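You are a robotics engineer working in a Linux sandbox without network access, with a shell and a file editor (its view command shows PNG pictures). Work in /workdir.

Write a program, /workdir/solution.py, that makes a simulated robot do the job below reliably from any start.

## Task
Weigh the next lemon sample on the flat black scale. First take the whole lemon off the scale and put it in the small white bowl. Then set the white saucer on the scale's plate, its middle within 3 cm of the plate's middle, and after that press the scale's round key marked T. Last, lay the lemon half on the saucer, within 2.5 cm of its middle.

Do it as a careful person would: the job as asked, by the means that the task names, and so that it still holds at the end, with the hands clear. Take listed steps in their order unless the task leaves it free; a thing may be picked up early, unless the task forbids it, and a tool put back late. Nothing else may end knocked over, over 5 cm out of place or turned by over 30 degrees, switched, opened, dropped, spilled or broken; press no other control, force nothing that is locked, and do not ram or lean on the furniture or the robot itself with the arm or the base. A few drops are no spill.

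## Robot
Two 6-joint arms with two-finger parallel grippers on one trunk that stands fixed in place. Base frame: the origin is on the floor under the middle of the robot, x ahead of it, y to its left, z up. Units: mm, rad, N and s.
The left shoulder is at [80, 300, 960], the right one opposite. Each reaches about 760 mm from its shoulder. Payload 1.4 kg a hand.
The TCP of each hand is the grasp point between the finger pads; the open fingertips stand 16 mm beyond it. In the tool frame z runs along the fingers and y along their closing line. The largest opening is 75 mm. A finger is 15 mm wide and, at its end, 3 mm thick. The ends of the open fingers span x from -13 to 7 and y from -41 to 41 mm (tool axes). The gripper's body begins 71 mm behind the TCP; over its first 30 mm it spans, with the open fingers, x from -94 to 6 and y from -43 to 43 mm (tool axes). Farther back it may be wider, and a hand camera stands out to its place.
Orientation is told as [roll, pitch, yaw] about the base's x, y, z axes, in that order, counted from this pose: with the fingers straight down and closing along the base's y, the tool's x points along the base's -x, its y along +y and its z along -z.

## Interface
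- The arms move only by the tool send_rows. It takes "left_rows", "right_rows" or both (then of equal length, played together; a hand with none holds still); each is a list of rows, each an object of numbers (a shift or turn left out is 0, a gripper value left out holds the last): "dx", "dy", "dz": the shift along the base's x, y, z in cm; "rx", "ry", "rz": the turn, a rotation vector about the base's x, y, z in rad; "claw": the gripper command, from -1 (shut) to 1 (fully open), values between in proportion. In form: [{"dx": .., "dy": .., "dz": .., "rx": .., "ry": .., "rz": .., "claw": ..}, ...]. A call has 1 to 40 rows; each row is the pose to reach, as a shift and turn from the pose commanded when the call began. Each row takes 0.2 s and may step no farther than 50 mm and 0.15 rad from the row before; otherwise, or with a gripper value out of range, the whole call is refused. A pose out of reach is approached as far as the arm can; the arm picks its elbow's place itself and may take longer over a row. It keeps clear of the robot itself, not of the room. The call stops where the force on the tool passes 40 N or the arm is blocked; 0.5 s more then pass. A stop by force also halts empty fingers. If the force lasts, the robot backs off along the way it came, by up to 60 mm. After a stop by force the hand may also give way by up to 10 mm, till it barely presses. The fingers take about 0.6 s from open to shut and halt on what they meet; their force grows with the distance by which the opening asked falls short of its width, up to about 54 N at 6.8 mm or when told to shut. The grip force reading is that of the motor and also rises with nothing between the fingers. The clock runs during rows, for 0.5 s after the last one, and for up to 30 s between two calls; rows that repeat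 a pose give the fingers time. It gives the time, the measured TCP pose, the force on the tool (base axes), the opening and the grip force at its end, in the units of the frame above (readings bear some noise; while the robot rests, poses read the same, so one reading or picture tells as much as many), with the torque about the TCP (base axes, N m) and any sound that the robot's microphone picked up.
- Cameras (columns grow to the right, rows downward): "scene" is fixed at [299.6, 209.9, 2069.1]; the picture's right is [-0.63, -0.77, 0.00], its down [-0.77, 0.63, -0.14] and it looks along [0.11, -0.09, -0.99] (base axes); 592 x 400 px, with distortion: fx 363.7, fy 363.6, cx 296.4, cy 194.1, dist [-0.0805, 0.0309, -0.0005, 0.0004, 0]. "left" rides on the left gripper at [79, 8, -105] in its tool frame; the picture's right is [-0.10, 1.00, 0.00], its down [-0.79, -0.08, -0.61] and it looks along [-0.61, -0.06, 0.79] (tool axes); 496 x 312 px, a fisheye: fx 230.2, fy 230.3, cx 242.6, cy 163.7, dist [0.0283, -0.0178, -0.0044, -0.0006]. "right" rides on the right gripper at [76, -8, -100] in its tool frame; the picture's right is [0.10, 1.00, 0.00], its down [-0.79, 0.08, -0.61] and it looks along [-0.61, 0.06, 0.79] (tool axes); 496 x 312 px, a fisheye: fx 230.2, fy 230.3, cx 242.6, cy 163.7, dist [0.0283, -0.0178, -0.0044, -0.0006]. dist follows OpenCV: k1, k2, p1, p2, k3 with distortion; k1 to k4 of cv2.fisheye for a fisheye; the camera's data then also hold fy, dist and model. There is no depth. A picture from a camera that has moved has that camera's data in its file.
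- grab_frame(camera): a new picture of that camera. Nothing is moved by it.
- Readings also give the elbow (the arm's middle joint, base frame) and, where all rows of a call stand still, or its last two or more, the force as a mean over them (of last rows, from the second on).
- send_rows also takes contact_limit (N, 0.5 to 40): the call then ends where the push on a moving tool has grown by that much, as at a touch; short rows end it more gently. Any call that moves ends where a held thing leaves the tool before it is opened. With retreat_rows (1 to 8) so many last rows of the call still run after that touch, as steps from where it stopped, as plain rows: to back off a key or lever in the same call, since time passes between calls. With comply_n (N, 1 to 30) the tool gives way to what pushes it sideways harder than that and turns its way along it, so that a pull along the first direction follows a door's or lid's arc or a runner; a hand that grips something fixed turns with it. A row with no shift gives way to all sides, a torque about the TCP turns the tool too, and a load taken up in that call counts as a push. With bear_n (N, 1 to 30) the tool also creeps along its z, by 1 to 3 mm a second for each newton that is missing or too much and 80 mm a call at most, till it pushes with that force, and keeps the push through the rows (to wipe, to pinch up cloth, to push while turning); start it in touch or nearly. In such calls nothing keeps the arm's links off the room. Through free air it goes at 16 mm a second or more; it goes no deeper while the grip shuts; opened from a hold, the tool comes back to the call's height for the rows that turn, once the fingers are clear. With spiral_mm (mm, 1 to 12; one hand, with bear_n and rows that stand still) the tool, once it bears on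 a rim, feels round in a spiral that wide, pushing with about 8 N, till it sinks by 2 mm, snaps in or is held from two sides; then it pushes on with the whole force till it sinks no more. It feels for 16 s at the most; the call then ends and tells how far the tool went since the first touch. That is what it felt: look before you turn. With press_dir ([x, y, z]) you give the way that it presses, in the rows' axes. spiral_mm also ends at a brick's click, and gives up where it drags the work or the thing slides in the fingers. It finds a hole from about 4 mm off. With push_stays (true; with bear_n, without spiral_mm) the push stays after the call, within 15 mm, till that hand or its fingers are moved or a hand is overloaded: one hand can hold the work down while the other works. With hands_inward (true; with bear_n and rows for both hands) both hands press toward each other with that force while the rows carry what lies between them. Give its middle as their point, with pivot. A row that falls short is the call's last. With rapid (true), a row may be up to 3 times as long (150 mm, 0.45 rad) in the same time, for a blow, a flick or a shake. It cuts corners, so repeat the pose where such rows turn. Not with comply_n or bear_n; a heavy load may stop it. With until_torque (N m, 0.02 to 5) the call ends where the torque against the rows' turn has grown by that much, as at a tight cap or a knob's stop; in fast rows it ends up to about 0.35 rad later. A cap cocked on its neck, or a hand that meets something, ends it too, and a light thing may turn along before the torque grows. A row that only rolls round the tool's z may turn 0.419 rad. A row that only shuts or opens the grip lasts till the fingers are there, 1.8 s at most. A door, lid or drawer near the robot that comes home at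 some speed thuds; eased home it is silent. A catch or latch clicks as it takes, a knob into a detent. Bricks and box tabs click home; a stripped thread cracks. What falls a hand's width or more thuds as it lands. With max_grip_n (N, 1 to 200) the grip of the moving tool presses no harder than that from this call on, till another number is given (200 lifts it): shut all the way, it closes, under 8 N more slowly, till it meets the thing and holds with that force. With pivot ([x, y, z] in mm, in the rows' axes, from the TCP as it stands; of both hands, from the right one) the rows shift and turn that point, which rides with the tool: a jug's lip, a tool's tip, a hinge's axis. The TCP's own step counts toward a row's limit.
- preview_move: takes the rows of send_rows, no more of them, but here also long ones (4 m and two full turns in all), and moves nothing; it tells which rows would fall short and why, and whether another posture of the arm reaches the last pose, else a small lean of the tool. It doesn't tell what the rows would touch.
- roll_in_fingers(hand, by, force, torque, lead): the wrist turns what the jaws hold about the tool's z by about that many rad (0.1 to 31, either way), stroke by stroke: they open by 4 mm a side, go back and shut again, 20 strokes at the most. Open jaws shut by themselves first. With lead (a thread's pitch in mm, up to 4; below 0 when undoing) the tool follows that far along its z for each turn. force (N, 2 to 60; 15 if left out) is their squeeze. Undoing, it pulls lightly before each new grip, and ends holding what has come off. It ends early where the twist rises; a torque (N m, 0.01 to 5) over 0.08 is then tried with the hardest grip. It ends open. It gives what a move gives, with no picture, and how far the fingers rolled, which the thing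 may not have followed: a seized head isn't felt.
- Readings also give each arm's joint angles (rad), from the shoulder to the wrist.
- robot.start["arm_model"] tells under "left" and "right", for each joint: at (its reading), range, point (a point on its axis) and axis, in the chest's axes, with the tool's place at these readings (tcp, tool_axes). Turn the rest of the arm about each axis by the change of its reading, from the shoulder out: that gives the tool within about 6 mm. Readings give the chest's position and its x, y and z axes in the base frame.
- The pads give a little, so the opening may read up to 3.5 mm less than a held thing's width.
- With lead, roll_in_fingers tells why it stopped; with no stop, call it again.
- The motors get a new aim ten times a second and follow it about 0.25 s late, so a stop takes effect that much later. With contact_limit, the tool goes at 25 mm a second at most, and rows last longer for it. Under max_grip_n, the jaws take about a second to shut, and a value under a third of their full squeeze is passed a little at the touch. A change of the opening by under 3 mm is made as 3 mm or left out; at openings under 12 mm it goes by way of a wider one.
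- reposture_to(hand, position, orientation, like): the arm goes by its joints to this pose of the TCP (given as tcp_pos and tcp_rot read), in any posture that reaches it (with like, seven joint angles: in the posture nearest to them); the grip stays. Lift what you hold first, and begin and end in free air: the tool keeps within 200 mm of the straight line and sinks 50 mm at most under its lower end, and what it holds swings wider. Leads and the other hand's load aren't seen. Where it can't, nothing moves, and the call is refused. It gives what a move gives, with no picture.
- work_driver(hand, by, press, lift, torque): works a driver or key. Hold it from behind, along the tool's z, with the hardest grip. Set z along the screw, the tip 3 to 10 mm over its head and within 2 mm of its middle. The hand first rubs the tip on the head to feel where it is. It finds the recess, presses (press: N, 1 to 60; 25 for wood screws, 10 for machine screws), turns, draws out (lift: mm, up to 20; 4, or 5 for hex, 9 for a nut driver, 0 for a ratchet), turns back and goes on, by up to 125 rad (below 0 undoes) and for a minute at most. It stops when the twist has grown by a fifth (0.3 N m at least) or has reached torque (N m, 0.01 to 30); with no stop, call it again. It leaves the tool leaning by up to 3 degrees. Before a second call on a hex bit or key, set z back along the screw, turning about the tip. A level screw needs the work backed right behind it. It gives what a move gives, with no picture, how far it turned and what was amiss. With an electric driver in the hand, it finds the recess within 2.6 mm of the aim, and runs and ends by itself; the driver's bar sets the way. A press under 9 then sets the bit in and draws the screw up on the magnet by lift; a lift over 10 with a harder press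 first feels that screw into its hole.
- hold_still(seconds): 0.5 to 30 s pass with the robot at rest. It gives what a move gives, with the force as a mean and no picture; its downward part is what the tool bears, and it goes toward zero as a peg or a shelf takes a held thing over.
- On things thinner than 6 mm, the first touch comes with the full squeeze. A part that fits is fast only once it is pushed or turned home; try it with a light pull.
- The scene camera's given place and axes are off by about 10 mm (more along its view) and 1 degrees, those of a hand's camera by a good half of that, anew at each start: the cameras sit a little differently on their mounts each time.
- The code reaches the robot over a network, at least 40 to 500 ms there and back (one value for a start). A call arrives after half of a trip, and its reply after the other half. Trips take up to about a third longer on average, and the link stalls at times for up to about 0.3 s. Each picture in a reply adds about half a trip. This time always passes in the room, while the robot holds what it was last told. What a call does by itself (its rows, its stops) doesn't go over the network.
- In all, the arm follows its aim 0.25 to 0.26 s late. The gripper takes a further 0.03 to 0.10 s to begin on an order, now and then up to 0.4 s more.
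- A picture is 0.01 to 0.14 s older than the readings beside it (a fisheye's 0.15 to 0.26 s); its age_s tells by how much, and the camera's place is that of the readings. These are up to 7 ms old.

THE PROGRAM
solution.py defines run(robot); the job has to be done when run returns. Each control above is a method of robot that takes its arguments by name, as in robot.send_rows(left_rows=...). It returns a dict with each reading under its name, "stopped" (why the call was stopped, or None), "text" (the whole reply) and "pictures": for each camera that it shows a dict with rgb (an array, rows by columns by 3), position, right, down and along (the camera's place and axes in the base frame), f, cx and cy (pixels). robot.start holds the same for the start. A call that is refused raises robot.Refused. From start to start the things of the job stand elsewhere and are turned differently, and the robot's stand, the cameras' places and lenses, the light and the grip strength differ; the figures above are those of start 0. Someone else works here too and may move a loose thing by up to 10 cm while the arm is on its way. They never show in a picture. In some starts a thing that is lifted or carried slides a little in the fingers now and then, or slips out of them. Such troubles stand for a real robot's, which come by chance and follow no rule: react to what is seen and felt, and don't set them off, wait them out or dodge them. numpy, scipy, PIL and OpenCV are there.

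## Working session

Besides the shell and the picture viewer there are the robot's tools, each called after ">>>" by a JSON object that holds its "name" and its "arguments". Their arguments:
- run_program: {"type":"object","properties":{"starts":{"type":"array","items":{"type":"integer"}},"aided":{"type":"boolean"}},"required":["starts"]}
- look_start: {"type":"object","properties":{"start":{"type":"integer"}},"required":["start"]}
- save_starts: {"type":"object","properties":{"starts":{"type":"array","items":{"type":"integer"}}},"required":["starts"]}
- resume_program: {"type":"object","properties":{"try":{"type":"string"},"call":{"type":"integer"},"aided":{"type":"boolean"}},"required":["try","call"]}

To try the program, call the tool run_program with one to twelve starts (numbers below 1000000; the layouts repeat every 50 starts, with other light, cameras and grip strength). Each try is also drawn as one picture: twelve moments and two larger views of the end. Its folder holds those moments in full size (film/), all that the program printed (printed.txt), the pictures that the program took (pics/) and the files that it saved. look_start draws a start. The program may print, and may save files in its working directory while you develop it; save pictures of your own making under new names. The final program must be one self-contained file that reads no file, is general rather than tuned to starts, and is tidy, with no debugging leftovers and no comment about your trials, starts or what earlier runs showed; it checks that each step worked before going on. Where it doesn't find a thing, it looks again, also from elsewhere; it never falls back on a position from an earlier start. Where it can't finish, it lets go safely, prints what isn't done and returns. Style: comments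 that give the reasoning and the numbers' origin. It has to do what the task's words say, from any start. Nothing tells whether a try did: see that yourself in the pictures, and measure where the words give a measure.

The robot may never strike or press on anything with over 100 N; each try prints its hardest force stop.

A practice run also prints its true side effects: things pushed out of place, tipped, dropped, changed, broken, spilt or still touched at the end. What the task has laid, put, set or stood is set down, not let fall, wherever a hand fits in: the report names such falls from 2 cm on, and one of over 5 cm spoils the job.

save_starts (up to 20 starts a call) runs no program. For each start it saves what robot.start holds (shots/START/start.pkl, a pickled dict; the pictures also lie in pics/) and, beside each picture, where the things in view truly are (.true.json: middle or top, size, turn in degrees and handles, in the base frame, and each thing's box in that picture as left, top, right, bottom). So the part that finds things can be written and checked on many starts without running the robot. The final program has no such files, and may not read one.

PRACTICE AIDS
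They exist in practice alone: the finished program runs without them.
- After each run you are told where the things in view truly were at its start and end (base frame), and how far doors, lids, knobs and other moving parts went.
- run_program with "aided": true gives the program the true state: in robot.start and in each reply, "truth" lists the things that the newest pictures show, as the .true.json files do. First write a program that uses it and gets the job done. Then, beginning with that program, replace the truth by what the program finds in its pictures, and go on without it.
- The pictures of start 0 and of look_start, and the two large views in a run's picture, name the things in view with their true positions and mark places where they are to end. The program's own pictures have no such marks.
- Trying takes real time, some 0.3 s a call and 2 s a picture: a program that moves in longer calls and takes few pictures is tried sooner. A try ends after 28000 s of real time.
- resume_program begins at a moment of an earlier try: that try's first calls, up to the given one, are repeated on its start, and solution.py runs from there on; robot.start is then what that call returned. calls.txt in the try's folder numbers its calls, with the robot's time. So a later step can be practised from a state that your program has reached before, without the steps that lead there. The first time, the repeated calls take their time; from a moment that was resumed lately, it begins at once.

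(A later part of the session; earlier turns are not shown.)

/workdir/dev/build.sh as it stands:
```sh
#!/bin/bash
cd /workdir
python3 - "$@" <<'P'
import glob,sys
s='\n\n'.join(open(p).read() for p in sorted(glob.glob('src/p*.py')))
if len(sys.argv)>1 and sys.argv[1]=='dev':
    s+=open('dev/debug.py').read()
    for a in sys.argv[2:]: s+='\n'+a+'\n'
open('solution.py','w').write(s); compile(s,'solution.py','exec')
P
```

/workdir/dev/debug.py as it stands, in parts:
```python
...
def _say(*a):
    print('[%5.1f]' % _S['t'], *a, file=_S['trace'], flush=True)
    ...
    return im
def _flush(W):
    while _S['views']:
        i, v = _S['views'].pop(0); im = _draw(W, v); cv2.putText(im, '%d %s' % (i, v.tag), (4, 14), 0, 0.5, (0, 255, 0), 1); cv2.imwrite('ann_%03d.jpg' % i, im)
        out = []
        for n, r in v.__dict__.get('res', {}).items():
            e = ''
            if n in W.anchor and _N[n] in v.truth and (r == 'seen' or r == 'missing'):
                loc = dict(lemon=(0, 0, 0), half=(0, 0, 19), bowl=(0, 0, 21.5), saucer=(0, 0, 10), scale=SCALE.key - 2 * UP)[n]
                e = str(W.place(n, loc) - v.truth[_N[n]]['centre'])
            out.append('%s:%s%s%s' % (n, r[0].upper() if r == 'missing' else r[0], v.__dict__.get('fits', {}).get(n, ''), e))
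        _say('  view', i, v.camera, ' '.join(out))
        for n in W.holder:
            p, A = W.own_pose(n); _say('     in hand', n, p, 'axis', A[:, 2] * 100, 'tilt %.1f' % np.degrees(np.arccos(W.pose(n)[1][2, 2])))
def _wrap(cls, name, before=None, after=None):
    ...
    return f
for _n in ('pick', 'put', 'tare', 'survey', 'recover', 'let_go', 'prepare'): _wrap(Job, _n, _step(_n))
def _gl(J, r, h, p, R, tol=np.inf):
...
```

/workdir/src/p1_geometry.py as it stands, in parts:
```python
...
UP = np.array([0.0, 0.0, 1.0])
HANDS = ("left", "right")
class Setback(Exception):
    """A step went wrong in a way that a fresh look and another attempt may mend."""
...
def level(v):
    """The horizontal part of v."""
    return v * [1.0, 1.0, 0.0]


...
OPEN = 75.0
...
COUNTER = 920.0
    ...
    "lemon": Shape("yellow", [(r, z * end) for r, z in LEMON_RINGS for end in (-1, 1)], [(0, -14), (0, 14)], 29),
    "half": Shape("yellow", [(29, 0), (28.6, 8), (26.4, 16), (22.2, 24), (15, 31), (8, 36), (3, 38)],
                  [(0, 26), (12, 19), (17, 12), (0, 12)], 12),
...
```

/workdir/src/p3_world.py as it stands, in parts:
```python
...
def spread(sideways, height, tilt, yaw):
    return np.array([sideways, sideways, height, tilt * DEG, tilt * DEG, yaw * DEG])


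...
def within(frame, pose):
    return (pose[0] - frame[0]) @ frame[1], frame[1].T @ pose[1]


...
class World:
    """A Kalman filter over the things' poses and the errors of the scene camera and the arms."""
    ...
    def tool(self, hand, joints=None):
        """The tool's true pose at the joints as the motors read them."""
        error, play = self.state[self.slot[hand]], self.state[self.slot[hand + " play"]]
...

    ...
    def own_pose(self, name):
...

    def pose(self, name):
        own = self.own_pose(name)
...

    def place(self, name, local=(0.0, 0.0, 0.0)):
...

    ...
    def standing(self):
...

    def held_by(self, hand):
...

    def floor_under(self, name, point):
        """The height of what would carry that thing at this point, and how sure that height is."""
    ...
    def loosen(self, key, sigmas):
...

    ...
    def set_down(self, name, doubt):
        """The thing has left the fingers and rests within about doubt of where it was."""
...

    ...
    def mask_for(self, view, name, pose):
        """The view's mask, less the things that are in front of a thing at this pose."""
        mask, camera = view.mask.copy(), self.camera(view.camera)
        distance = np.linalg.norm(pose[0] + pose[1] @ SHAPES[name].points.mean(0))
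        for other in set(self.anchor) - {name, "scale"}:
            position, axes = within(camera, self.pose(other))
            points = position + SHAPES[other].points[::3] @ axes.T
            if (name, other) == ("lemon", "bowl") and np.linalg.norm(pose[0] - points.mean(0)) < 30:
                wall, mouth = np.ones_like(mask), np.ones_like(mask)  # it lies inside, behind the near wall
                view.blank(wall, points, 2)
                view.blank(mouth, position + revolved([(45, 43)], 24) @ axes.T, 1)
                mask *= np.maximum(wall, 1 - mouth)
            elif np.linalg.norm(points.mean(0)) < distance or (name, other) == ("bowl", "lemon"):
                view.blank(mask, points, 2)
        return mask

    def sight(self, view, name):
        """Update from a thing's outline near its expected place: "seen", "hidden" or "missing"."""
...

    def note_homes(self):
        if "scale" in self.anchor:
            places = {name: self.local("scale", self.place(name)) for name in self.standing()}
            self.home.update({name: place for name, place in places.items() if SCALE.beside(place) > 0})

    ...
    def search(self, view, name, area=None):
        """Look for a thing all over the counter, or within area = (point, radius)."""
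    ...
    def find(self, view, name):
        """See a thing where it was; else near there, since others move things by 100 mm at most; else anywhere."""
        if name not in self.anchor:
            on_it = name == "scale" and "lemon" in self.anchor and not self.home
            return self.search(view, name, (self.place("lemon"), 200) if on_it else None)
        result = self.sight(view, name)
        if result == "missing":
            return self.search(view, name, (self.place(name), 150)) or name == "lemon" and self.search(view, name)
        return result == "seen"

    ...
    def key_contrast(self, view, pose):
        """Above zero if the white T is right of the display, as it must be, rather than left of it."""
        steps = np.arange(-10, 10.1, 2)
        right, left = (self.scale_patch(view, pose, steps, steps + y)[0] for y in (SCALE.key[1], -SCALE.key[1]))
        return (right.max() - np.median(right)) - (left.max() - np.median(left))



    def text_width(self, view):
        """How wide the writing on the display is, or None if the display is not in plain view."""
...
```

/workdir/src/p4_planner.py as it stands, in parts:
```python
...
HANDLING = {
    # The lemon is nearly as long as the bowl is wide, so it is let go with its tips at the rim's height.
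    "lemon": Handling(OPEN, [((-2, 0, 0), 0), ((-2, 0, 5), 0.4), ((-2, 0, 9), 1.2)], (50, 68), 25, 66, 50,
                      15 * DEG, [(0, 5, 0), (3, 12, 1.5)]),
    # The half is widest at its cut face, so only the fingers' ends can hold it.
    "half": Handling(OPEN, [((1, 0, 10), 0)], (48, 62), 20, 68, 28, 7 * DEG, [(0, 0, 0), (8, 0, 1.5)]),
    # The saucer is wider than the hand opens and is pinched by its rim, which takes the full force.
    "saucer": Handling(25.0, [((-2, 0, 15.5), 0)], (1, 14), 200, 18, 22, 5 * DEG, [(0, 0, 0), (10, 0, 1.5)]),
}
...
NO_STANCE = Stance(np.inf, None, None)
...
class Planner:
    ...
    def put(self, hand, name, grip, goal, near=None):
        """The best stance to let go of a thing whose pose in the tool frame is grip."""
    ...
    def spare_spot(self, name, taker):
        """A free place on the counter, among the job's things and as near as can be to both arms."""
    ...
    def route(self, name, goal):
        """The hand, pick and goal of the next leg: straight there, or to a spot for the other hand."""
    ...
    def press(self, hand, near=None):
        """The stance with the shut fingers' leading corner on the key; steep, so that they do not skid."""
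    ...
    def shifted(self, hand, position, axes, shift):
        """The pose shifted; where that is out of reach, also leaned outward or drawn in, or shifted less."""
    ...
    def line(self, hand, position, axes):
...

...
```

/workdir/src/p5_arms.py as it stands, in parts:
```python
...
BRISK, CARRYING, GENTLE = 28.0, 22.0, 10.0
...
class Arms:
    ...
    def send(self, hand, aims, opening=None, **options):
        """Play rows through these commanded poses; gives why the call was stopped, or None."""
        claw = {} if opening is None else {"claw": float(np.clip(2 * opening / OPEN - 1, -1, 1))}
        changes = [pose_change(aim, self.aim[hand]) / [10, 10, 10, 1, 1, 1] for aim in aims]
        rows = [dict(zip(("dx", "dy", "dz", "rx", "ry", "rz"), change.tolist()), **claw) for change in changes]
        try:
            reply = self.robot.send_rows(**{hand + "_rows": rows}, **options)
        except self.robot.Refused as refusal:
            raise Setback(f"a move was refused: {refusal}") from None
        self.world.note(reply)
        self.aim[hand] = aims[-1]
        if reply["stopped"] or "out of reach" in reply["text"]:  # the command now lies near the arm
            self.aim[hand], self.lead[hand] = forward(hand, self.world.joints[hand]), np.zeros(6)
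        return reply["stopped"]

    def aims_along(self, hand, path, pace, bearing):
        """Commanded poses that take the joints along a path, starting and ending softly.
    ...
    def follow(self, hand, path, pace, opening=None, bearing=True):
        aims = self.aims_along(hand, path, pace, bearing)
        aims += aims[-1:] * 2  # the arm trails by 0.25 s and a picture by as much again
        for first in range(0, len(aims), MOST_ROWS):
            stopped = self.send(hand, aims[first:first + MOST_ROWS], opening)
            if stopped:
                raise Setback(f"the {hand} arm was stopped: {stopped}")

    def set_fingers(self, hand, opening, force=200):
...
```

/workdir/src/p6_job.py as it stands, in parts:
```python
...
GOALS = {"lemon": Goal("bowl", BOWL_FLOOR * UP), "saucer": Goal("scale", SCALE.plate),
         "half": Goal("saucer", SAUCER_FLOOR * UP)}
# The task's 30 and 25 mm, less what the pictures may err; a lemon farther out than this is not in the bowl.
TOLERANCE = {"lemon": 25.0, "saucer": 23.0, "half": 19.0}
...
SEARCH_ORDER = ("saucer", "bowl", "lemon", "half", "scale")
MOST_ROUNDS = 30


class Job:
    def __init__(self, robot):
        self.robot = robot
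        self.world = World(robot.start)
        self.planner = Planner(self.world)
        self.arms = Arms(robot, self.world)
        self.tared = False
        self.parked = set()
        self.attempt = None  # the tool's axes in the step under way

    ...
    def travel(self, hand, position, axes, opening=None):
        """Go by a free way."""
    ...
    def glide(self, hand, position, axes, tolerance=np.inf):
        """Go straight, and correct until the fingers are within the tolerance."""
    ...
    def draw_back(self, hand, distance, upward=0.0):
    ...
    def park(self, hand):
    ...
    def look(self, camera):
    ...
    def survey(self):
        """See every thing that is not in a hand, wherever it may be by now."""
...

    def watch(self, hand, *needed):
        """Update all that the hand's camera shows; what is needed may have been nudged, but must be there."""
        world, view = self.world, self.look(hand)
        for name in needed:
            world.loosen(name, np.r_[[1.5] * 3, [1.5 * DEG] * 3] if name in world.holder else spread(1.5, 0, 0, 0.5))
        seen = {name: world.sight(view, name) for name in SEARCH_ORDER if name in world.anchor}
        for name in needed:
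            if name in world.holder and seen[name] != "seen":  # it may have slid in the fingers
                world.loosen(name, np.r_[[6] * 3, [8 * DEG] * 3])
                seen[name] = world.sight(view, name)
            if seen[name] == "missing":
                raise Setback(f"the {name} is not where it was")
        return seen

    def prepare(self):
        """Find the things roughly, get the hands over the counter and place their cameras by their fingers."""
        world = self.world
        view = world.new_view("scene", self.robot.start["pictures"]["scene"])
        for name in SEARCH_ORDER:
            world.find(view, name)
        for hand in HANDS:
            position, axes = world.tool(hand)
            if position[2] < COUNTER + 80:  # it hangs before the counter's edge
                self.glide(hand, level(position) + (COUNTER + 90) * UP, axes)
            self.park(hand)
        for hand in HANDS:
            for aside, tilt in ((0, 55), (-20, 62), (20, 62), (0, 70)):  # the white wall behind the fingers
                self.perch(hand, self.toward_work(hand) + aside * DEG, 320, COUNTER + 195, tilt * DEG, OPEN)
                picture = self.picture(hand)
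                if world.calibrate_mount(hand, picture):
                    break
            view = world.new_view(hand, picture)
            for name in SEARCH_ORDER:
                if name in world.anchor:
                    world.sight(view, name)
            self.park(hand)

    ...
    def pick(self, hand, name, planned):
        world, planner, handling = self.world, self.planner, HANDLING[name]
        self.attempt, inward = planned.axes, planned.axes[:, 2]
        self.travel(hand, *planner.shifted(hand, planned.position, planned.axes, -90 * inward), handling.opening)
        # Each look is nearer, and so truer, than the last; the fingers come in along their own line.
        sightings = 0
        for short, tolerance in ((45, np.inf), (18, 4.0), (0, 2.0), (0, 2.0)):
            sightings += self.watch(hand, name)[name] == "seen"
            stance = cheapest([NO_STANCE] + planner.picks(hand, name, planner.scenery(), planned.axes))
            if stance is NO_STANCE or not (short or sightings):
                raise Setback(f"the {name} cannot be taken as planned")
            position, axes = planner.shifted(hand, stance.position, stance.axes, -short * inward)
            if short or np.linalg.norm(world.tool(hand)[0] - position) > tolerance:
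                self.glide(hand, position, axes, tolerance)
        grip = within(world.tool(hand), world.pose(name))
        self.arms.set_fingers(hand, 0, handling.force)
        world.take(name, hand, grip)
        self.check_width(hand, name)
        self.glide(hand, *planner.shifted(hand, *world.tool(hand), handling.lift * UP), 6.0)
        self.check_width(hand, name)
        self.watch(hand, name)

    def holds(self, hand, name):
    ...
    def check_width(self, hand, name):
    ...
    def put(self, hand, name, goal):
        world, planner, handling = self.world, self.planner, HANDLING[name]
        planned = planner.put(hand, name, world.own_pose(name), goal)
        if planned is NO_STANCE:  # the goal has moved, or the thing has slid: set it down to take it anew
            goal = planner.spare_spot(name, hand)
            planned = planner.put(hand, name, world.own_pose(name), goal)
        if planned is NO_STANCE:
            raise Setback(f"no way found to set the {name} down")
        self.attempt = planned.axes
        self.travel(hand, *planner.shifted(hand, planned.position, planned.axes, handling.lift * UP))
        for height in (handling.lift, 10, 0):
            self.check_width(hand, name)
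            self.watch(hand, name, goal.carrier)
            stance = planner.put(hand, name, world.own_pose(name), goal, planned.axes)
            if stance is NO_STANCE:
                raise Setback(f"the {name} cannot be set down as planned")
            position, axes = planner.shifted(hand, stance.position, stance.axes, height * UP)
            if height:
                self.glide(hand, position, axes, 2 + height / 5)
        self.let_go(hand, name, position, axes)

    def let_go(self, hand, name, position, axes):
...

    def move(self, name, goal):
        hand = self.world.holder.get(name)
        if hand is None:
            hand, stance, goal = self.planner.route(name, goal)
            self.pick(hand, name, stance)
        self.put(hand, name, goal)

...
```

View /workdir/v/a.png

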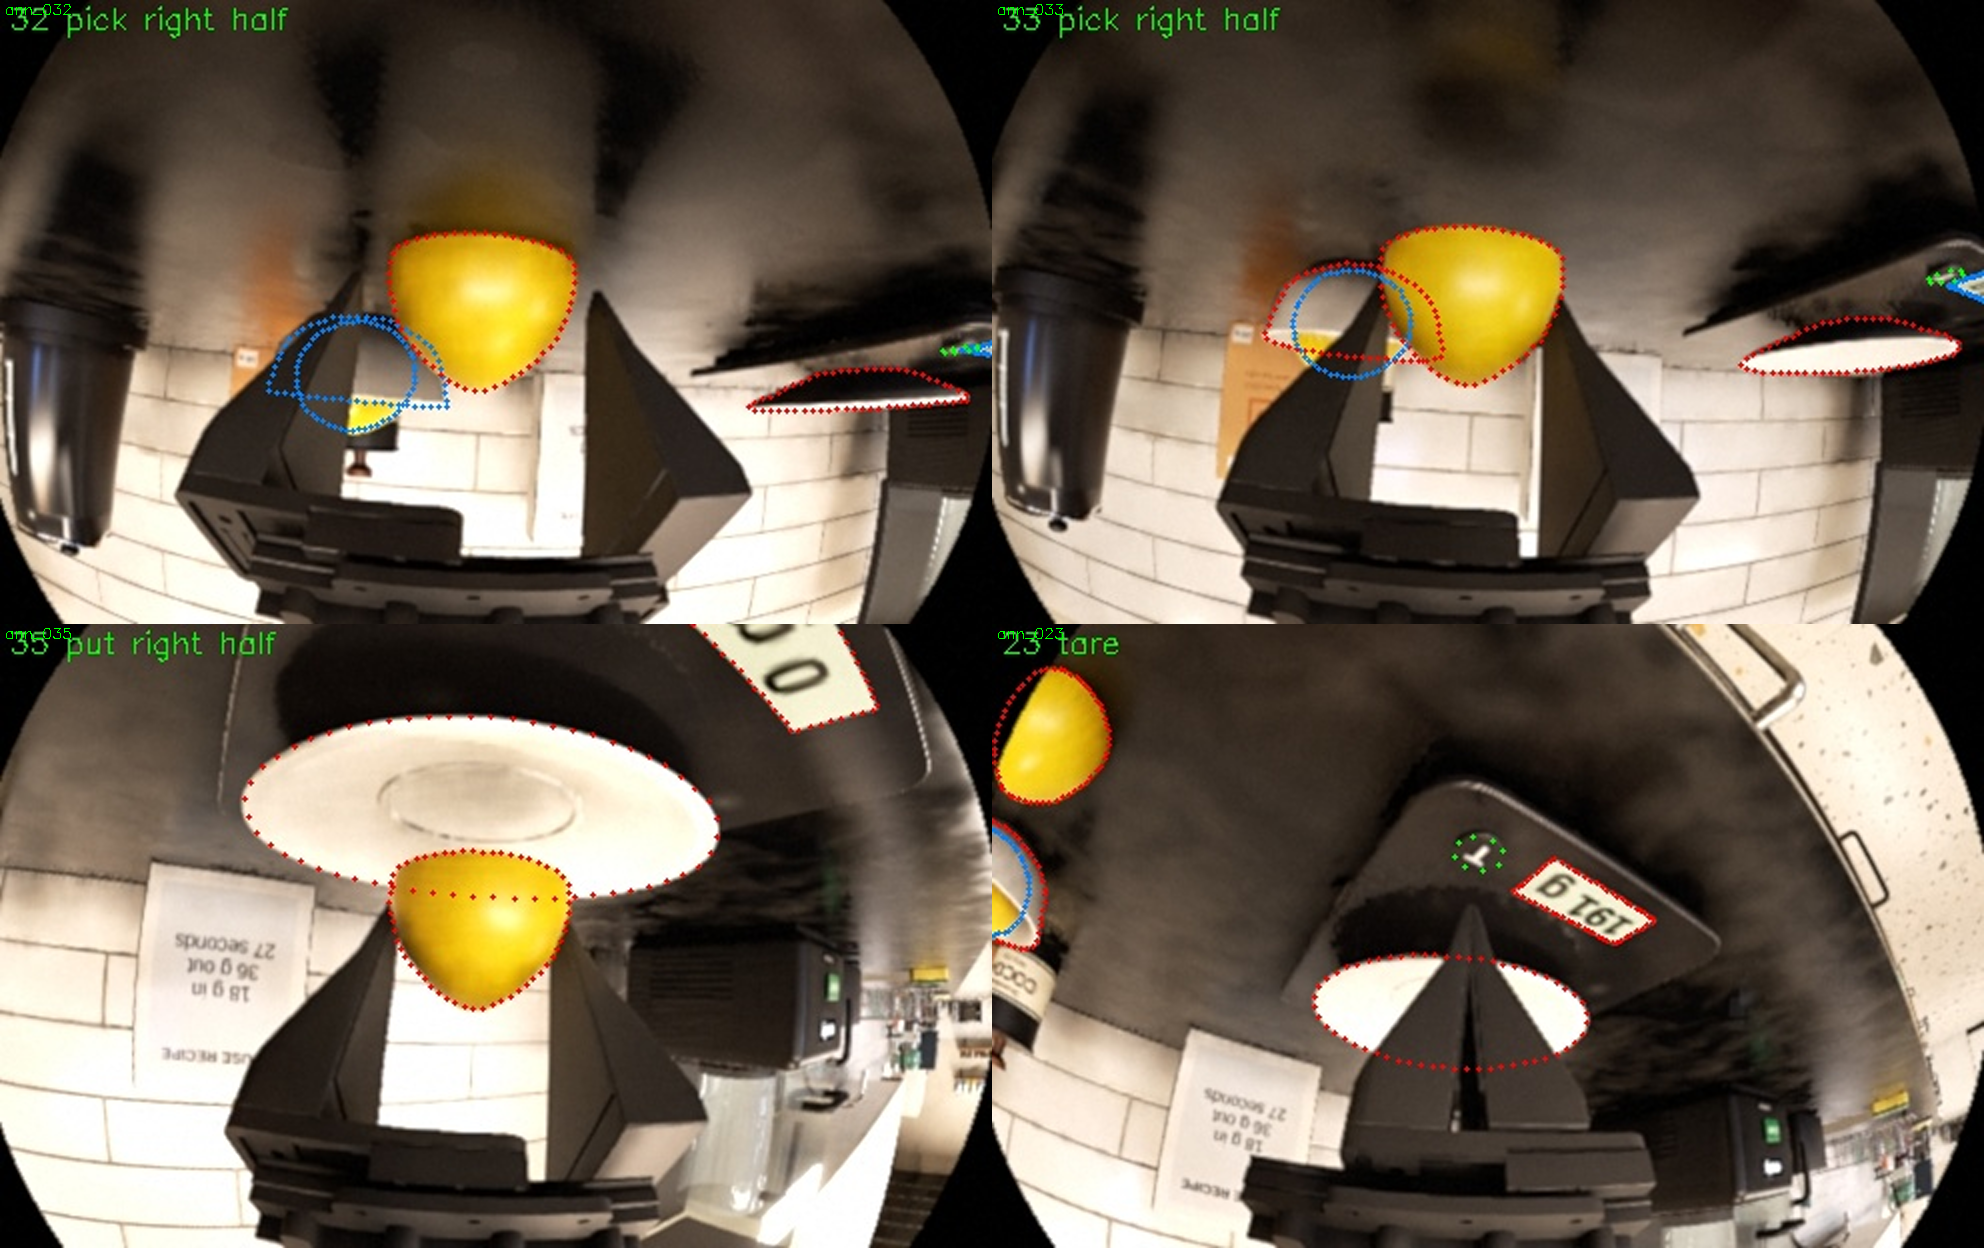

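```bash
cd /workdir && python3 - <<'E'
import re
def sub(path, old, new):
    s=open(path).read(); assert s.count(old)==1,(path,old,s.count(old)); open(path,'w').write(s.replace(old,new))
# geometry
sub('src/p1_geometry.py','[(29, 0), (28.6, 8), (26.4, 16), (22.2, 24), (15, 31), (8, 36), (3, 38)]','[(28.1, 0), (27.7, 8), (25.6, 15.5), (21.5, 23.3), (14.6, 30), (7.8, 35), (3, 37)]')
# world
sub('src/p3_world.py','''            if (name, other) == ("lemon", "bowl") and np.linalg.norm(pose[0] - points.mean(0)) < 30:
                wall, mouth = np.ones_like(mask), np.ones_like(mask)  # it lies inside, behind the near wall
''','''            inside = (name, other) == ("lemon", "bowl") and np.linalg.norm((pose[0] - position) @ axes - 30 * UP) < 20
            if inside and name not in self.holder:  # it shows through the mouth, behind the near wall
                wall, mouth = np.ones_like(mask), np.ones_like(mask)
''')
sub('src/p3_world.py','''    def note_homes(self):''','''    def sight_moved(self, view, name, sigmas):
        """Like sight, for a thing that may have moved by sigmas; unless it is seen, it is taken not to have."""
        before = self.covariance.copy()
        self.loosen(name, sigmas)
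        result = self.sight(view, name)
        if result != "seen":
            self.covariance = before
        return result

    def note_homes(self):''')
sub('src/p3_world.py','''            on_it = name == "scale" and "lemon" in self.anchor and not self.home
            return self.search(view, name, (self.place("lemon"), 200) if on_it else None)
''','''            under_lemon = name == "scale" and "lemon" in self.anchor
            return self.search(view, name, (self.place("lemon"), 200) if under_lemon else None)
''')
sub('src/p3_world.py','''(left.max() - np.median(left))



''','''(left.max() - np.median(left))

''')
# planner
sub('src/p4_planner.py','(50, 68), 25, 66','(44, 70), 25, 66')
sub('src/p4_planner.py','(48, 62), 20, 68','(40, 62), 20, 68')
sub('src/p4_planner.py','(1, 14), 200','(0.4, 14), 200')
# arms
sub('src/p5_arms.py','gives why the call was stopped, or None."""','gives the reply."""')
sub('src/p5_arms.py','''        return reply["stopped"]
''','''        return reply
''')
sub('src/p5_arms.py','MOST_ROWS], opening)','MOST_ROWS], opening)["stopped"]')
# job
J='src/p6_job.py'
sub(J,'MOST_ROUNDS = 30\n','# The job takes four to seven rounds of looking and doing one step; the rest are for mishaps.\nMOST_ROUNDS = 24\n')
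sub(J,'''        self.tared = False
        self.parked = set()
''','''        self.prepared = self.tared = False
        self.parked = set()
        self.picked_at = {}  # hand -> the tool's pose when it last took a thing
''')
s=open(J).read()
a=s.index('    def watch(self'); b=s.index('    def prepare(self')
s=s[:a]+'''    def watch(self, hand, needed):
        """Update all that the hand's camera shows; gives whether that includes the thing that is needed.

        That thing may have been nudged, and what the hand holds may have slid in the fingers.
        """
        world, view = self.world, self.look(hand)
        seen = {name: world.sight_moved(view, name, spread(1.5, 0, 0, 0.5) * (name == needed))
                for name in SEARCH_ORDER if name in world.standing()}
        held = world.held_by(hand)
        for slide in (1, 5, 12) if held else ():
            if world.sight_moved(view, held, slide * spread(1, 1, 1.5, 1.5)) == "seen":
                break
        if seen[needed] == "missing":
            raise Setback(f"the {needed} is not where it was")
        return seen[needed] == "seen"

'''+s[b:]
open(J,'w').write(s)
sub(J,'''                    world.sight(view, name)
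            self.park(hand)
''','''                    world.sight(view, name)
            self.park(hand)
        self.prepared = True
''')
sub(J,'sightings += self.watch(hand, name)[name] == "seen"','sightings += self.watch(hand, name)')
sub(J,'''        grip = within(world.tool(hand), world.pose(name))
''','''        self.picked_at[hand] = world.tool(hand)
        grip = within(world.tool(hand), world.pose(name))
''')
sub(J,'''        self.check_width(hand, name)
        self.watch(hand, name)

''','''        self.check_width(hand, name)
        self.watch(hand, "scale")

''')
sub(J,'self.watch(hand, name, goal.carrier)','self.watch(hand, goal.carrier)')
s=open(J).read()
a=s.index('        if planned is NO_STANCE:  # the goal has moved'); b=s.index('        self.attempt = planned.axes\n        self.travel(hand, *planner.shifted(hand, planned.position, planned.axes, handling.lift')
s=s[:a]+'''        if planned is NO_STANCE:  # the goal has moved, or the thing has slid: set it down to take it anew
            goal = planner.spare_spot(name, hand)
            planned = planner.put(hand, name, world.own_pose(name), goal)
        if planned is NO_STANCE:
            self.put_back(hand, name)
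            raise Setback(f"no way found to bring the {name} to its place")
'''+s[b:]
a=s.index('    def move(self, name, goal)')
s=s[:a]+'''    def put_back(self, hand, name):
        """Let go where the thing was taken: that needs no picture, and the arm is known to get there."""
        position, axes = self.picked_at[hand]
        self.travel(hand, *self.planner.shifted(hand, position, axes, HANDLING[name].lift * UP))
        self.let_go(hand, name, position + 2 * UP, axes)

    def move(self, name, goal):
        hand = self.world.holder.get(name)
        if hand is None:
            hand, stance, goal = self.planner.route(name, goal)
            self.pick(hand, name, stance)
        self.put(hand, name, goal)

    def tare(self):
        planner = self.planner
        hand, planned = min(((hand, planner.press(hand)) for hand in HANDS), key=lambda option: option[1].cost)
        if planned is NO_STANCE:
            raise Setback("no way found to the key")
        self.attempt = planned.axes
        self.travel(hand, *planner.shifted(hand, planned.position, planned.axes, 45 * UP), 0.0)
        clicks = 0
        # A key takes 2 to 25 N and the arm gives about 1 mm for each, so it is aimed that far beyond.
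        for depth in (14, 22, 32, 42):
            for height, tolerance in ((25, 4.0), (8, 2.0)):
                self.watch(hand, "scale")
                stance = planner.press(hand, planned.axes)
                if stance is NO_STANCE:
                    raise Setback("the key cannot be pressed as planned")
                self.glide(hand, stance.position + height * UP, stance.axes, tolerance)
            down = self.arms.aims_along(hand, planner.line(hand, stance.position - depth * UP, stance.axes), 6.0, True)
            clicks += "click" in self.arms.send(hand, down + down[-1:] * 2, contact_limit=35)["text"]
            above = planner.shifted(hand, stance.position, stance.axes, 35 * UP)
            self.arms.follow(hand, planner.line(hand, *above), GENTLE, bearing=False)
            # The display has the say; the key's click stands in for it, and a second one overrules it.
            zero = self.shows_zero(hand)
            self.tared = zero or clicks >= (1 if zero is None else 2)
            if self.tared:
                return
        raise Setback("the key did not take")

    def shows_zero(self, hand):
        """Whether the display reads "0 g", which is 28 mm wide against 46 for the saucer's weight; None if unread."""
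        self.arms.send(hand, [self.arms.aim[hand]] * 4)  # time for the reading to settle
        view = self.look(hand)
        width = self.world.text_width(view) if self.world.sight(view, "scale") == "seen" else None
        return None if width is None else width < 35

    # -- the order of things

    def in_place(self, name):
        world, goal = self.world, GOALS[name]
        if not {name, goal.carrier} <= set(world.standing()):
            return False
        return np.linalg.norm(level(world.place(name) - world.place(goal.carrier, goal.point))) < TOLERANCE[name]

    def undone(self):
        self.tared &= self.in_place("saucer")
        done = {"lemon": self.in_place("lemon"), "saucer": self.in_place("saucer"), "tare": self.tared,
                "half": self.tared and self.in_place("half")}
        return [step for step in done if not done[step]]

    def advance(self, step):
        """Work toward a step. A thing in hand comes first, and so does a half that would be tared with the saucer."""
        world, first = self.world, list(self.world.holder)
        if step in ("saucer", "tare") and not first:
            half = world.place("half")
            if world.floor_under("half", half)[0] > COUNTER + 1:
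                first = ["half"]
        name = first[0] if first else step
        if name == "tare":
            self.tare()
        else:
            self.move(name, GOALS[name] if name == step else self.planner.spare_spot(name, HANDS[0]))

    def recover(self):
        """Get empty hands out from among the things, and give up on what has left the fingers."""
        world = self.world
        for hand in sorted(set(HANDS) - self.parked):
            name = world.held_by(hand)
            if name and self.holds(hand, name):
                continue
            if name:
                world.set_down(name, 12.0)
            if world.tool(hand)[0][2] < COUNTER + 70:
                self.arms.set_fingers(hand, OPEN if world.opening[hand] > 30 else 25)
                self.draw_back(hand, 50)

    def park_empty_hands(self):
        for hand in HANDS:
            if not self.world.held_by(hand):
                self.park(hand)

    def work(self):
        """Gives the steps that do not hold at the end."""
        setback = False
        for _ in range(MOST_ROUNDS):
            try:
                if setback:
                    self.recover()
                setback, self.attempt = False, None
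                if not self.prepared:
                    self.prepare()
                self.park_empty_hands()
                self.survey()
                if not self.undone():
                    return []
                self.advance(self.undone()[0])
            except Setback as why:
                print(f"Setback: {why}.")
                setback = True
                if self.attempt is not None:
                    self.planner.shunned.append(self.attempt)
        self.give_up()
        return self.undone()

    def give_up(self):
        try:
            self.recover()
            for name, hand in list(self.world.holder.items()):
                self.put_back(hand, name)
            self.park_empty_hands()
        except Setback as why:
            print(f"The hands may not be clear: {why}.")


def run(robot):
    undone = Job(robot).work()
    if undone:
        print("Not done: " + "; ".join(STEP_WORDS[step] for step in undone) + ".")
'''
s=s.replace('''# The task's 30 and 25 mm''','''STEP_WORDS = {"lemon": "the lemon into the bowl", "saucer": "the saucer onto the scale's plate",
              "tare": "pressing the key marked T", "half": "the lemon half onto the saucer"}
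# The task's 30 and 25 mm''')
open(J,'w').write(s)
E
sed -n 95,135p src/p6_job.py
```

```text
        That thing may have been nudged, and what the hand holds may have slid in the fingers.
        """
        world, view = self.world, self.look(hand)
        seen = {name: world.sight_moved(view, name, spread(1.5, 0, 0, 0.5) * (name == needed))
                for name in SEARCH_ORDER if name in world.standing()}
        held = world.held_by(hand)
        for slide in (1, 5, 12) if held else ():
            if world.sight_moved(view, held, slide * spread(1, 1, 1.5, 1.5)) == "seen":
                break
        if seen[needed] == "missing":
            raise Setback(f"the {needed} is not where it was")
        return seen[needed] == "seen"

    def prepare(self):
        """Find the things roughly, get the hands over the counter and place their cameras by their fingers."""
        world = self.world
        view = world.new_view("scene", self.robot.start["pictures"]["scene"])
        for name in SEARCH_ORDER:
            world.find(view, name)
        for hand in HANDS:
            position, axes = world.tool(hand)
            if position[2] < COUNTER + 80:  # it hangs before the counter's edge
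                self.glide(hand, level(position) + (COUNTER + 90) * UP, axes)
            self.park(hand)
        for hand in HANDS:
            for aside, tilt in ((0, 55), (-20, 62), (20, 62), (0, 70)):  # the white wall behind the fingers
                self.perch(hand, self.toward_work(hand) + aside * DEG, 320, COUNTER + 195, tilt * DEG, OPEN)
                picture = self.picture(hand)
                if world.calibrate_mount(hand, picture):
                    break
            view = world.new_view(hand, picture)
            for name in SEARCH_ORDER:
                if name in world.anchor:
                    world.sight(view, name)
            self.park(hand)
        self.prepared = True

    # -- handling

    def pick(self, hand, name, planned):
        world, planner, handling = self.world, self.planner, HANDLING[name]
```

```bash
cd /workdir && python3 - <<'E'
def sub(path, old, new):
    s=open(path).read(); assert s.count(old)==1,(path,old,s.count(old)); open(path,'w').write(s.replace(old,new))
J='src/p6_job.py'
sub(J,'def watch(self, hand, needed):','def watch(self, hand, needed=None):')
sub(J,'if seen[needed] == "missing"','if seen.get(needed) == "missing"')
sub(J,'return seen[needed] == "seen"','return seen.get(needed) == "seen"')
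sub(J,'''        self.check_width(hand, name)
        self.watch(hand, "scale")
''','''        self.check_width(hand, name)
        self.watch(hand)
''')
D='dev/debug.py'
sub(D,'''        for n in W.holder:
''','''        if v.tag.startswith('tare') and v.__dict__.get('res', {}).get('scale') == 'seen': _say('     width', _tw(W, v))
        for n in W.holder:
''')
sub(D,'def _flush(W):','_tw = World.text_width\ndef _flush(W):')
sub(D,"'let_go', 'prepare'","'let_go', 'prepare', 'put_back', 'give_up'")
E
dev/build.sh dev MOST_ROUNDS=14
```

```text
(no output)
```

>>> {"name": "run_program", "arguments": {"starts": [0,3,48,28], "aided": true}}

```text
start 0: the program ran to its end; ended at 243 s after 101 calls; force stops 0; side effects: none; picture: runs/009_start0/film.png
truly, at the start (base frame, mm): lemon middle [546.0, 104.0, 966.0]; sugar bowl middle [593.0, -199.0, 941.0], turned 142.0 degrees; saucer middle [428.0, 473.0, 930.0], turned 94.0 degrees; kitchen scale pan top [548.0, 113.0, 938.0], turned -90.0 degrees; kitchen scale tare button middle [444.0, 58.0, 939.0], slid to -0.0 (shut 0.0, open 2.0); lemon half middle [505.0, -68.0, 939.0], turned -23.0 degrees; kitchen scale middle [530.0, 113.0, 929.0], turned -90.0 degrees; blender start key middle [566.0, 480.0, 982.0], slid to -0.0 (shut 0.0, open 4.0); blender jar middle [663.0, 480.0, 1165.0], turned -90.0 degrees
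truly, at the end (base frame, mm): lemon middle [588.0, -200.0, 953.0]; sugar bowl middle [593.0, -199.0, 941.0], turned 142.0 degrees; saucer middle [548.0, 113.0, 948.0], turned 56.0 degrees; kitchen scale pan top [548.0, 113.0, 938.0], turned -90.0 degrees; kitchen scale tare button middle [444.0, 58.0, 939.0], slid to -0.0 (shut 0.0, open 2.0); lemon half middle [546.0, 113.0, 963.0], turned 63.0 degrees; kitchen scale middle [530.0, 113.0, 929.0], turned -90.0 degrees; blender start key middle [566.0, 480.0, 982.0], slid to -0.0 (shut 0.0, open 4.0)
truly, parts that move: kitchen scale tare button slides from 0 (shut) to 2 (open) mm: -0 at the start, -0 to 2 on the way, -0 at the end; blender start key slides from 0 (shut) to 4 (open) mm: -0 at the start, -0 to -0 on the way, -0 at the end; blender sound hood turns from 0 (shut) to 95 (open) degrees: -0 at the start, -0 to -0 on the way, -0 at the end
Setback: the half is not where it was.

start 3: the program ran to its end; ended at 229 s after 105 calls; force stops 0; side effects: none; picture: runs/009_start3/film.png
truly, at the start (base frame, mm): lemon middle [646.0, 14.0, 966.0]; sugar bowl middle [674.0, -332.0, 941.0], turned -39.0 degrees; saucer middle [553.0, 300.0, 930.0], turned 71.0 degrees; kitchen scale pan top [648.0, 23.0, 938.0], turned -90.0 degrees; kitchen scale tare button middle [544.0, -32.0, 939.0], slid to -0.0 (shut 0.0, open 2.0); lemon half middle [590.0, -170.0, 939.0], turned 44.0 degrees; blender start key middle [666.0, 380.0, 982.0], slid to -0.0 (shut 0.0, open 4.0); soy drink carton middle [572.0, 249.0, 602.0], turned -90.0 degrees; oat drink carton middle [570.0, 361.0, 602.0], turned -91.0 degrees; cold brew bottle middle [572.0, -324.0, 573.0], turned -89.0 degrees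; milk fridge door middle [460.0, 248.0, 490.0], turned to 0.0 degrees (shut 0.0, open 100.0); kitchen scale middle [630.0, 23.0, 929.0], turned -90.0 degrees; cold brew bottle middle [572.0, -231.0, 573.0], turned -93.0 degrees; bottle fridge door middle [460.0, -372.0, 490.0], turned to 0.0 degrees (shut 0.0, open 100.0); whole milk carton middle [572.0, 137.0, 602.0], turned -89.0 degrees; whole milk carton middle [573.0, 473.0, 602.0], turned -90.0 degrees
truly, at the end (base frame, mm): lemon middle [666.0, -324.0, 957.0]; sugar bowl middle [668.0, -334.0, 941.0], turned -46.0 degrees; saucer middle [648.0, 22.0, 948.0], turned 40.0 degrees; kitchen scale pan top [648.0, 23.0, 938.0], turned -90.0 degrees; kitchen scale tare button middle [544.0, -32.0, 939.0], slid to -0.0 (shut 0.0, open 2.0); lemon half middle [641.0, 22.0, 963.0], turned 29.0 degrees; blender start key middle [666.0, 380.0, 982.0], slid to -0.0 (shut 0.0, open 4.0)
truly, parts that move: kitchen scale tare button slides from 0 (shut) to 2 (open) mm: -0 at the start, -0 to 2 on the way, -0 at the end; blender start key slides from 0 (shut) to 4 (open) mm: -0 at the start, -0 to -0 on the way, -0 at the end; milk fridge door turns from 0 (shut) to 100 (open) degrees: 0 at the start, 0 to 0 on the way, 0 at the end; bottle fridge door turns from 0 (shut) to 100 (open) degrees: 0 at the start, 0 to 0 on the way, 0 at the end; kettle lid turns from 0 (shut) to 82 (open) degrees: -0 at the start, -0 to -0 on the way, -0 at the end; blender sound hood turns from 0 (shut) to 95 (open) degrees: -0 at the start, -0 to -0 on the way, -0 at the end
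Setback: the lemon cannot be set down as planned.

start 48: the program ran to its end; ended at 286 s after 135 calls; force stops 0; side effects: none; picture: runs/009_start48/film.png
truly, at the start (base frame, mm): lemon middle [646.0, 89.0, 966.0]; sugar bowl middle [672.0, -242.0, 941.0], turned 33.0 degrees; saucer middle [550.0, 316.0, 930.0], turned 173.0 degrees; kitchen scale pan top [648.0, 98.0, 938.0], turned -90.0 degrees; kitchen scale tare button middle [544.0, 43.0, 939.0], slid to -0.0 (shut 0.0, open 2.0); lemon half middle [604.0, -124.0, 939.0], turned 163.0 degrees; kitchen scale middle [630.0, 98.0, 929.0], turned -90.0 degrees; soy drink carton middle [572.0, 349.0, 602.0], turned -90.0 degrees; whole milk carton middle [572.0, 237.0, 602.0], turned -89.0 degrees; blender start key middle [666.0, 480.0, 982.0], slid to -0.0 (shut 0.0, open 4.0); cold brew bottle middle [573.0, -316.0, 573.0], turned -91.0 degrees; bottle fridge door middle [460.0, -272.0, 490.0], turned to 0.0 degrees (shut 0.0, open 100.0); milk fridge door middle [460.0, 348.0, 490.0], turned to 0.0 degrees (shut 0.0, open 100.0); oat drink carton middle [570.0, 461.0, 602.0], turned -91.0 degrees; cold brew bottle middle [572.0, -224.0, 573.0], turned -89.0 degrees; oat drink carton middle [570.0, 126.0, 602.0], turned -91.0 degrees
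truly, at the end (base frame, mm): lemon middle [670.0, -233.0, 955.0]; sugar bowl middle [670.0, -242.0, 941.0], turned 31.0 degrees; saucer middle [648.0, 98.0, 948.0], turned 155.0 degrees; kitchen scale pan top [648.0, 98.0, 938.0], turned -90.0 degrees; kitchen scale tare button middle [544.0, 43.0, 939.0], slid to -0.0 (shut 0.0, open 2.0); lemon half middle [645.0, 99.0, 963.0], turned -123.0 degrees; kitchen scale middle [630.0, 98.0, 929.0], turned -90.0 degrees; blender start key middle [666.0, 480.0, 982.0], slid to -0.0 (shut 0.0, open 4.0)
truly, parts that move: kitchen scale tare button slides from 0 (shut) to 2 (open) mm: -0 at the start, -0 to 1.5 on the way, -0 at the end; blender start key slides from 0 (shut) to 4 (open) mm: -0 at the start, -0 to -0 on the way, -0 at the end; bottle fridge door turns from 0 (shut) to 100 (open) degrees: 0 at the start, 0 to 0 on the way, 0 at the end; milk fridge door turns from 0 (shut) to 100 (open) degrees: 0 at the start, 0 to 0 on the way, 0 at the end; kettle lid turns from 0 (shut) to 82 (open) degrees: -0 at the start, -0 to -0 on the way, -0 at the end
Setback: the lemon cannot be set down as planned.

start 28: the program ran to its end; ended at 581 s after 197 calls; force stops 0; side effects: none; picture: runs/009_start28/film.png
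truly, at the start (base frame, mm): lemon middle [635.0, 91.0, 966.0]; sugar bowl middle [609.0, -203.0, 941.0], turned 22.0 degrees; saucer middle [468.0, 435.0, 930.0], turned -15.0 degrees; kitchen scale pan top [637.0, 100.0, 938.0], turned -90.0 degrees; kitchen scale tare button middle [533.0, 45.0, 939.0], slid to -0.0 (shut 0.0, open 2.0); lemon half middle [562.0, -54.0, 939.0], turned 103.0 degrees; whole milk carton middle [522.0, 287.0, 602.0], turned -89.0 degrees; kitchen scale middle [619.0, 100.0, 929.0], turned -90.0 degrees; soy drink carton middle [522.0, 399.0, 602.0], turned -90.0 degrees; oat drink carton middle [520.0, 176.0, 602.0], turned -91.0 degrees; blender start key middle [616.0, 530.0, 982.0], slid to -0.0 (shut 0.0, open 4.0); cold brew bottle middle [523.0, -266.0, 573.0], turned -91.0 degrees; cold brew bottle middle [523.0, -360.0, 573.0], turned -89.0 degrees; cold brew bottle middle [522.0, -174.0, 573.0], turned -89.0 degrees; bottle fridge door middle [410.0, -222.0, 490.0], turned to 0.0 degrees (shut 0.0, open 100.0); milk fridge door middle [410.0, 398.0, 490.0], turned to 0.0 degrees (shut 0.0, open 100.0)
truly, at the end (base frame, mm): lemon middle [475.0, 260.0, 948.0]; sugar bowl middle [609.0, -203.0, 941.0], turned 22.0 degrees; saucer middle [468.0, 435.0, 930.0], turned -15.0 degrees; kitchen scale pan top [637.0, 100.0, 938.0], turned -90.0 degrees; kitchen scale tare button middle [533.0, 45.0, 939.0], slid to -0.0 (shut 0.0, open 2.0); lemon half middle [562.0, -54.0, 939.0], turned 103.0 degrees; kitchen scale middle [619.0, 100.0, 929.0], turned -90.0 degrees; blender start key middle [616.0, 530.0, 982.0], slid to -0.0 (shut 0.0, open 4.0)
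truly, parts that move: kitchen scale tare button slides from 0 (shut) to 2 (open) mm: -0 at the start, -0 to -0 on the way, -0 at the end; blender start key slides from 0 (shut) to 4 (open) mm: -0 at the start, -0 to -0 on the way, -0 at the end; bottle fridge door turns from 0 (shut) to 100 (open) degrees: 0 at the start, 0 to 0 on the way, 0 at the end; milk fridge door turns from 0 (shut) to 100 (open) degrees: 0 at the start, 0 to 0 on the way, 0 at the end
Setback: the lemon is not where it was.
Setback: the lemon is not where it was.
Setback: the lemon is not where it was.
Setback: the lemon is not where it was.
Setback: the lemon is not where it was.
Setback: the lemon is not where it was.
Setback: the lemon is not where it was.
Setback: the lemon is not where it was.
Setback: the lemon is not where it was.
Setback: the lemon is not where it was.
Setback: the lemon is not where it was.
Setback: the lemon is not where it was.
Setback: the lemon is not where it was.
Not done: the lemon into the bowl; the saucer onto the scale's plate; pressing the key marked T; the lemon half onto the saucer.
```

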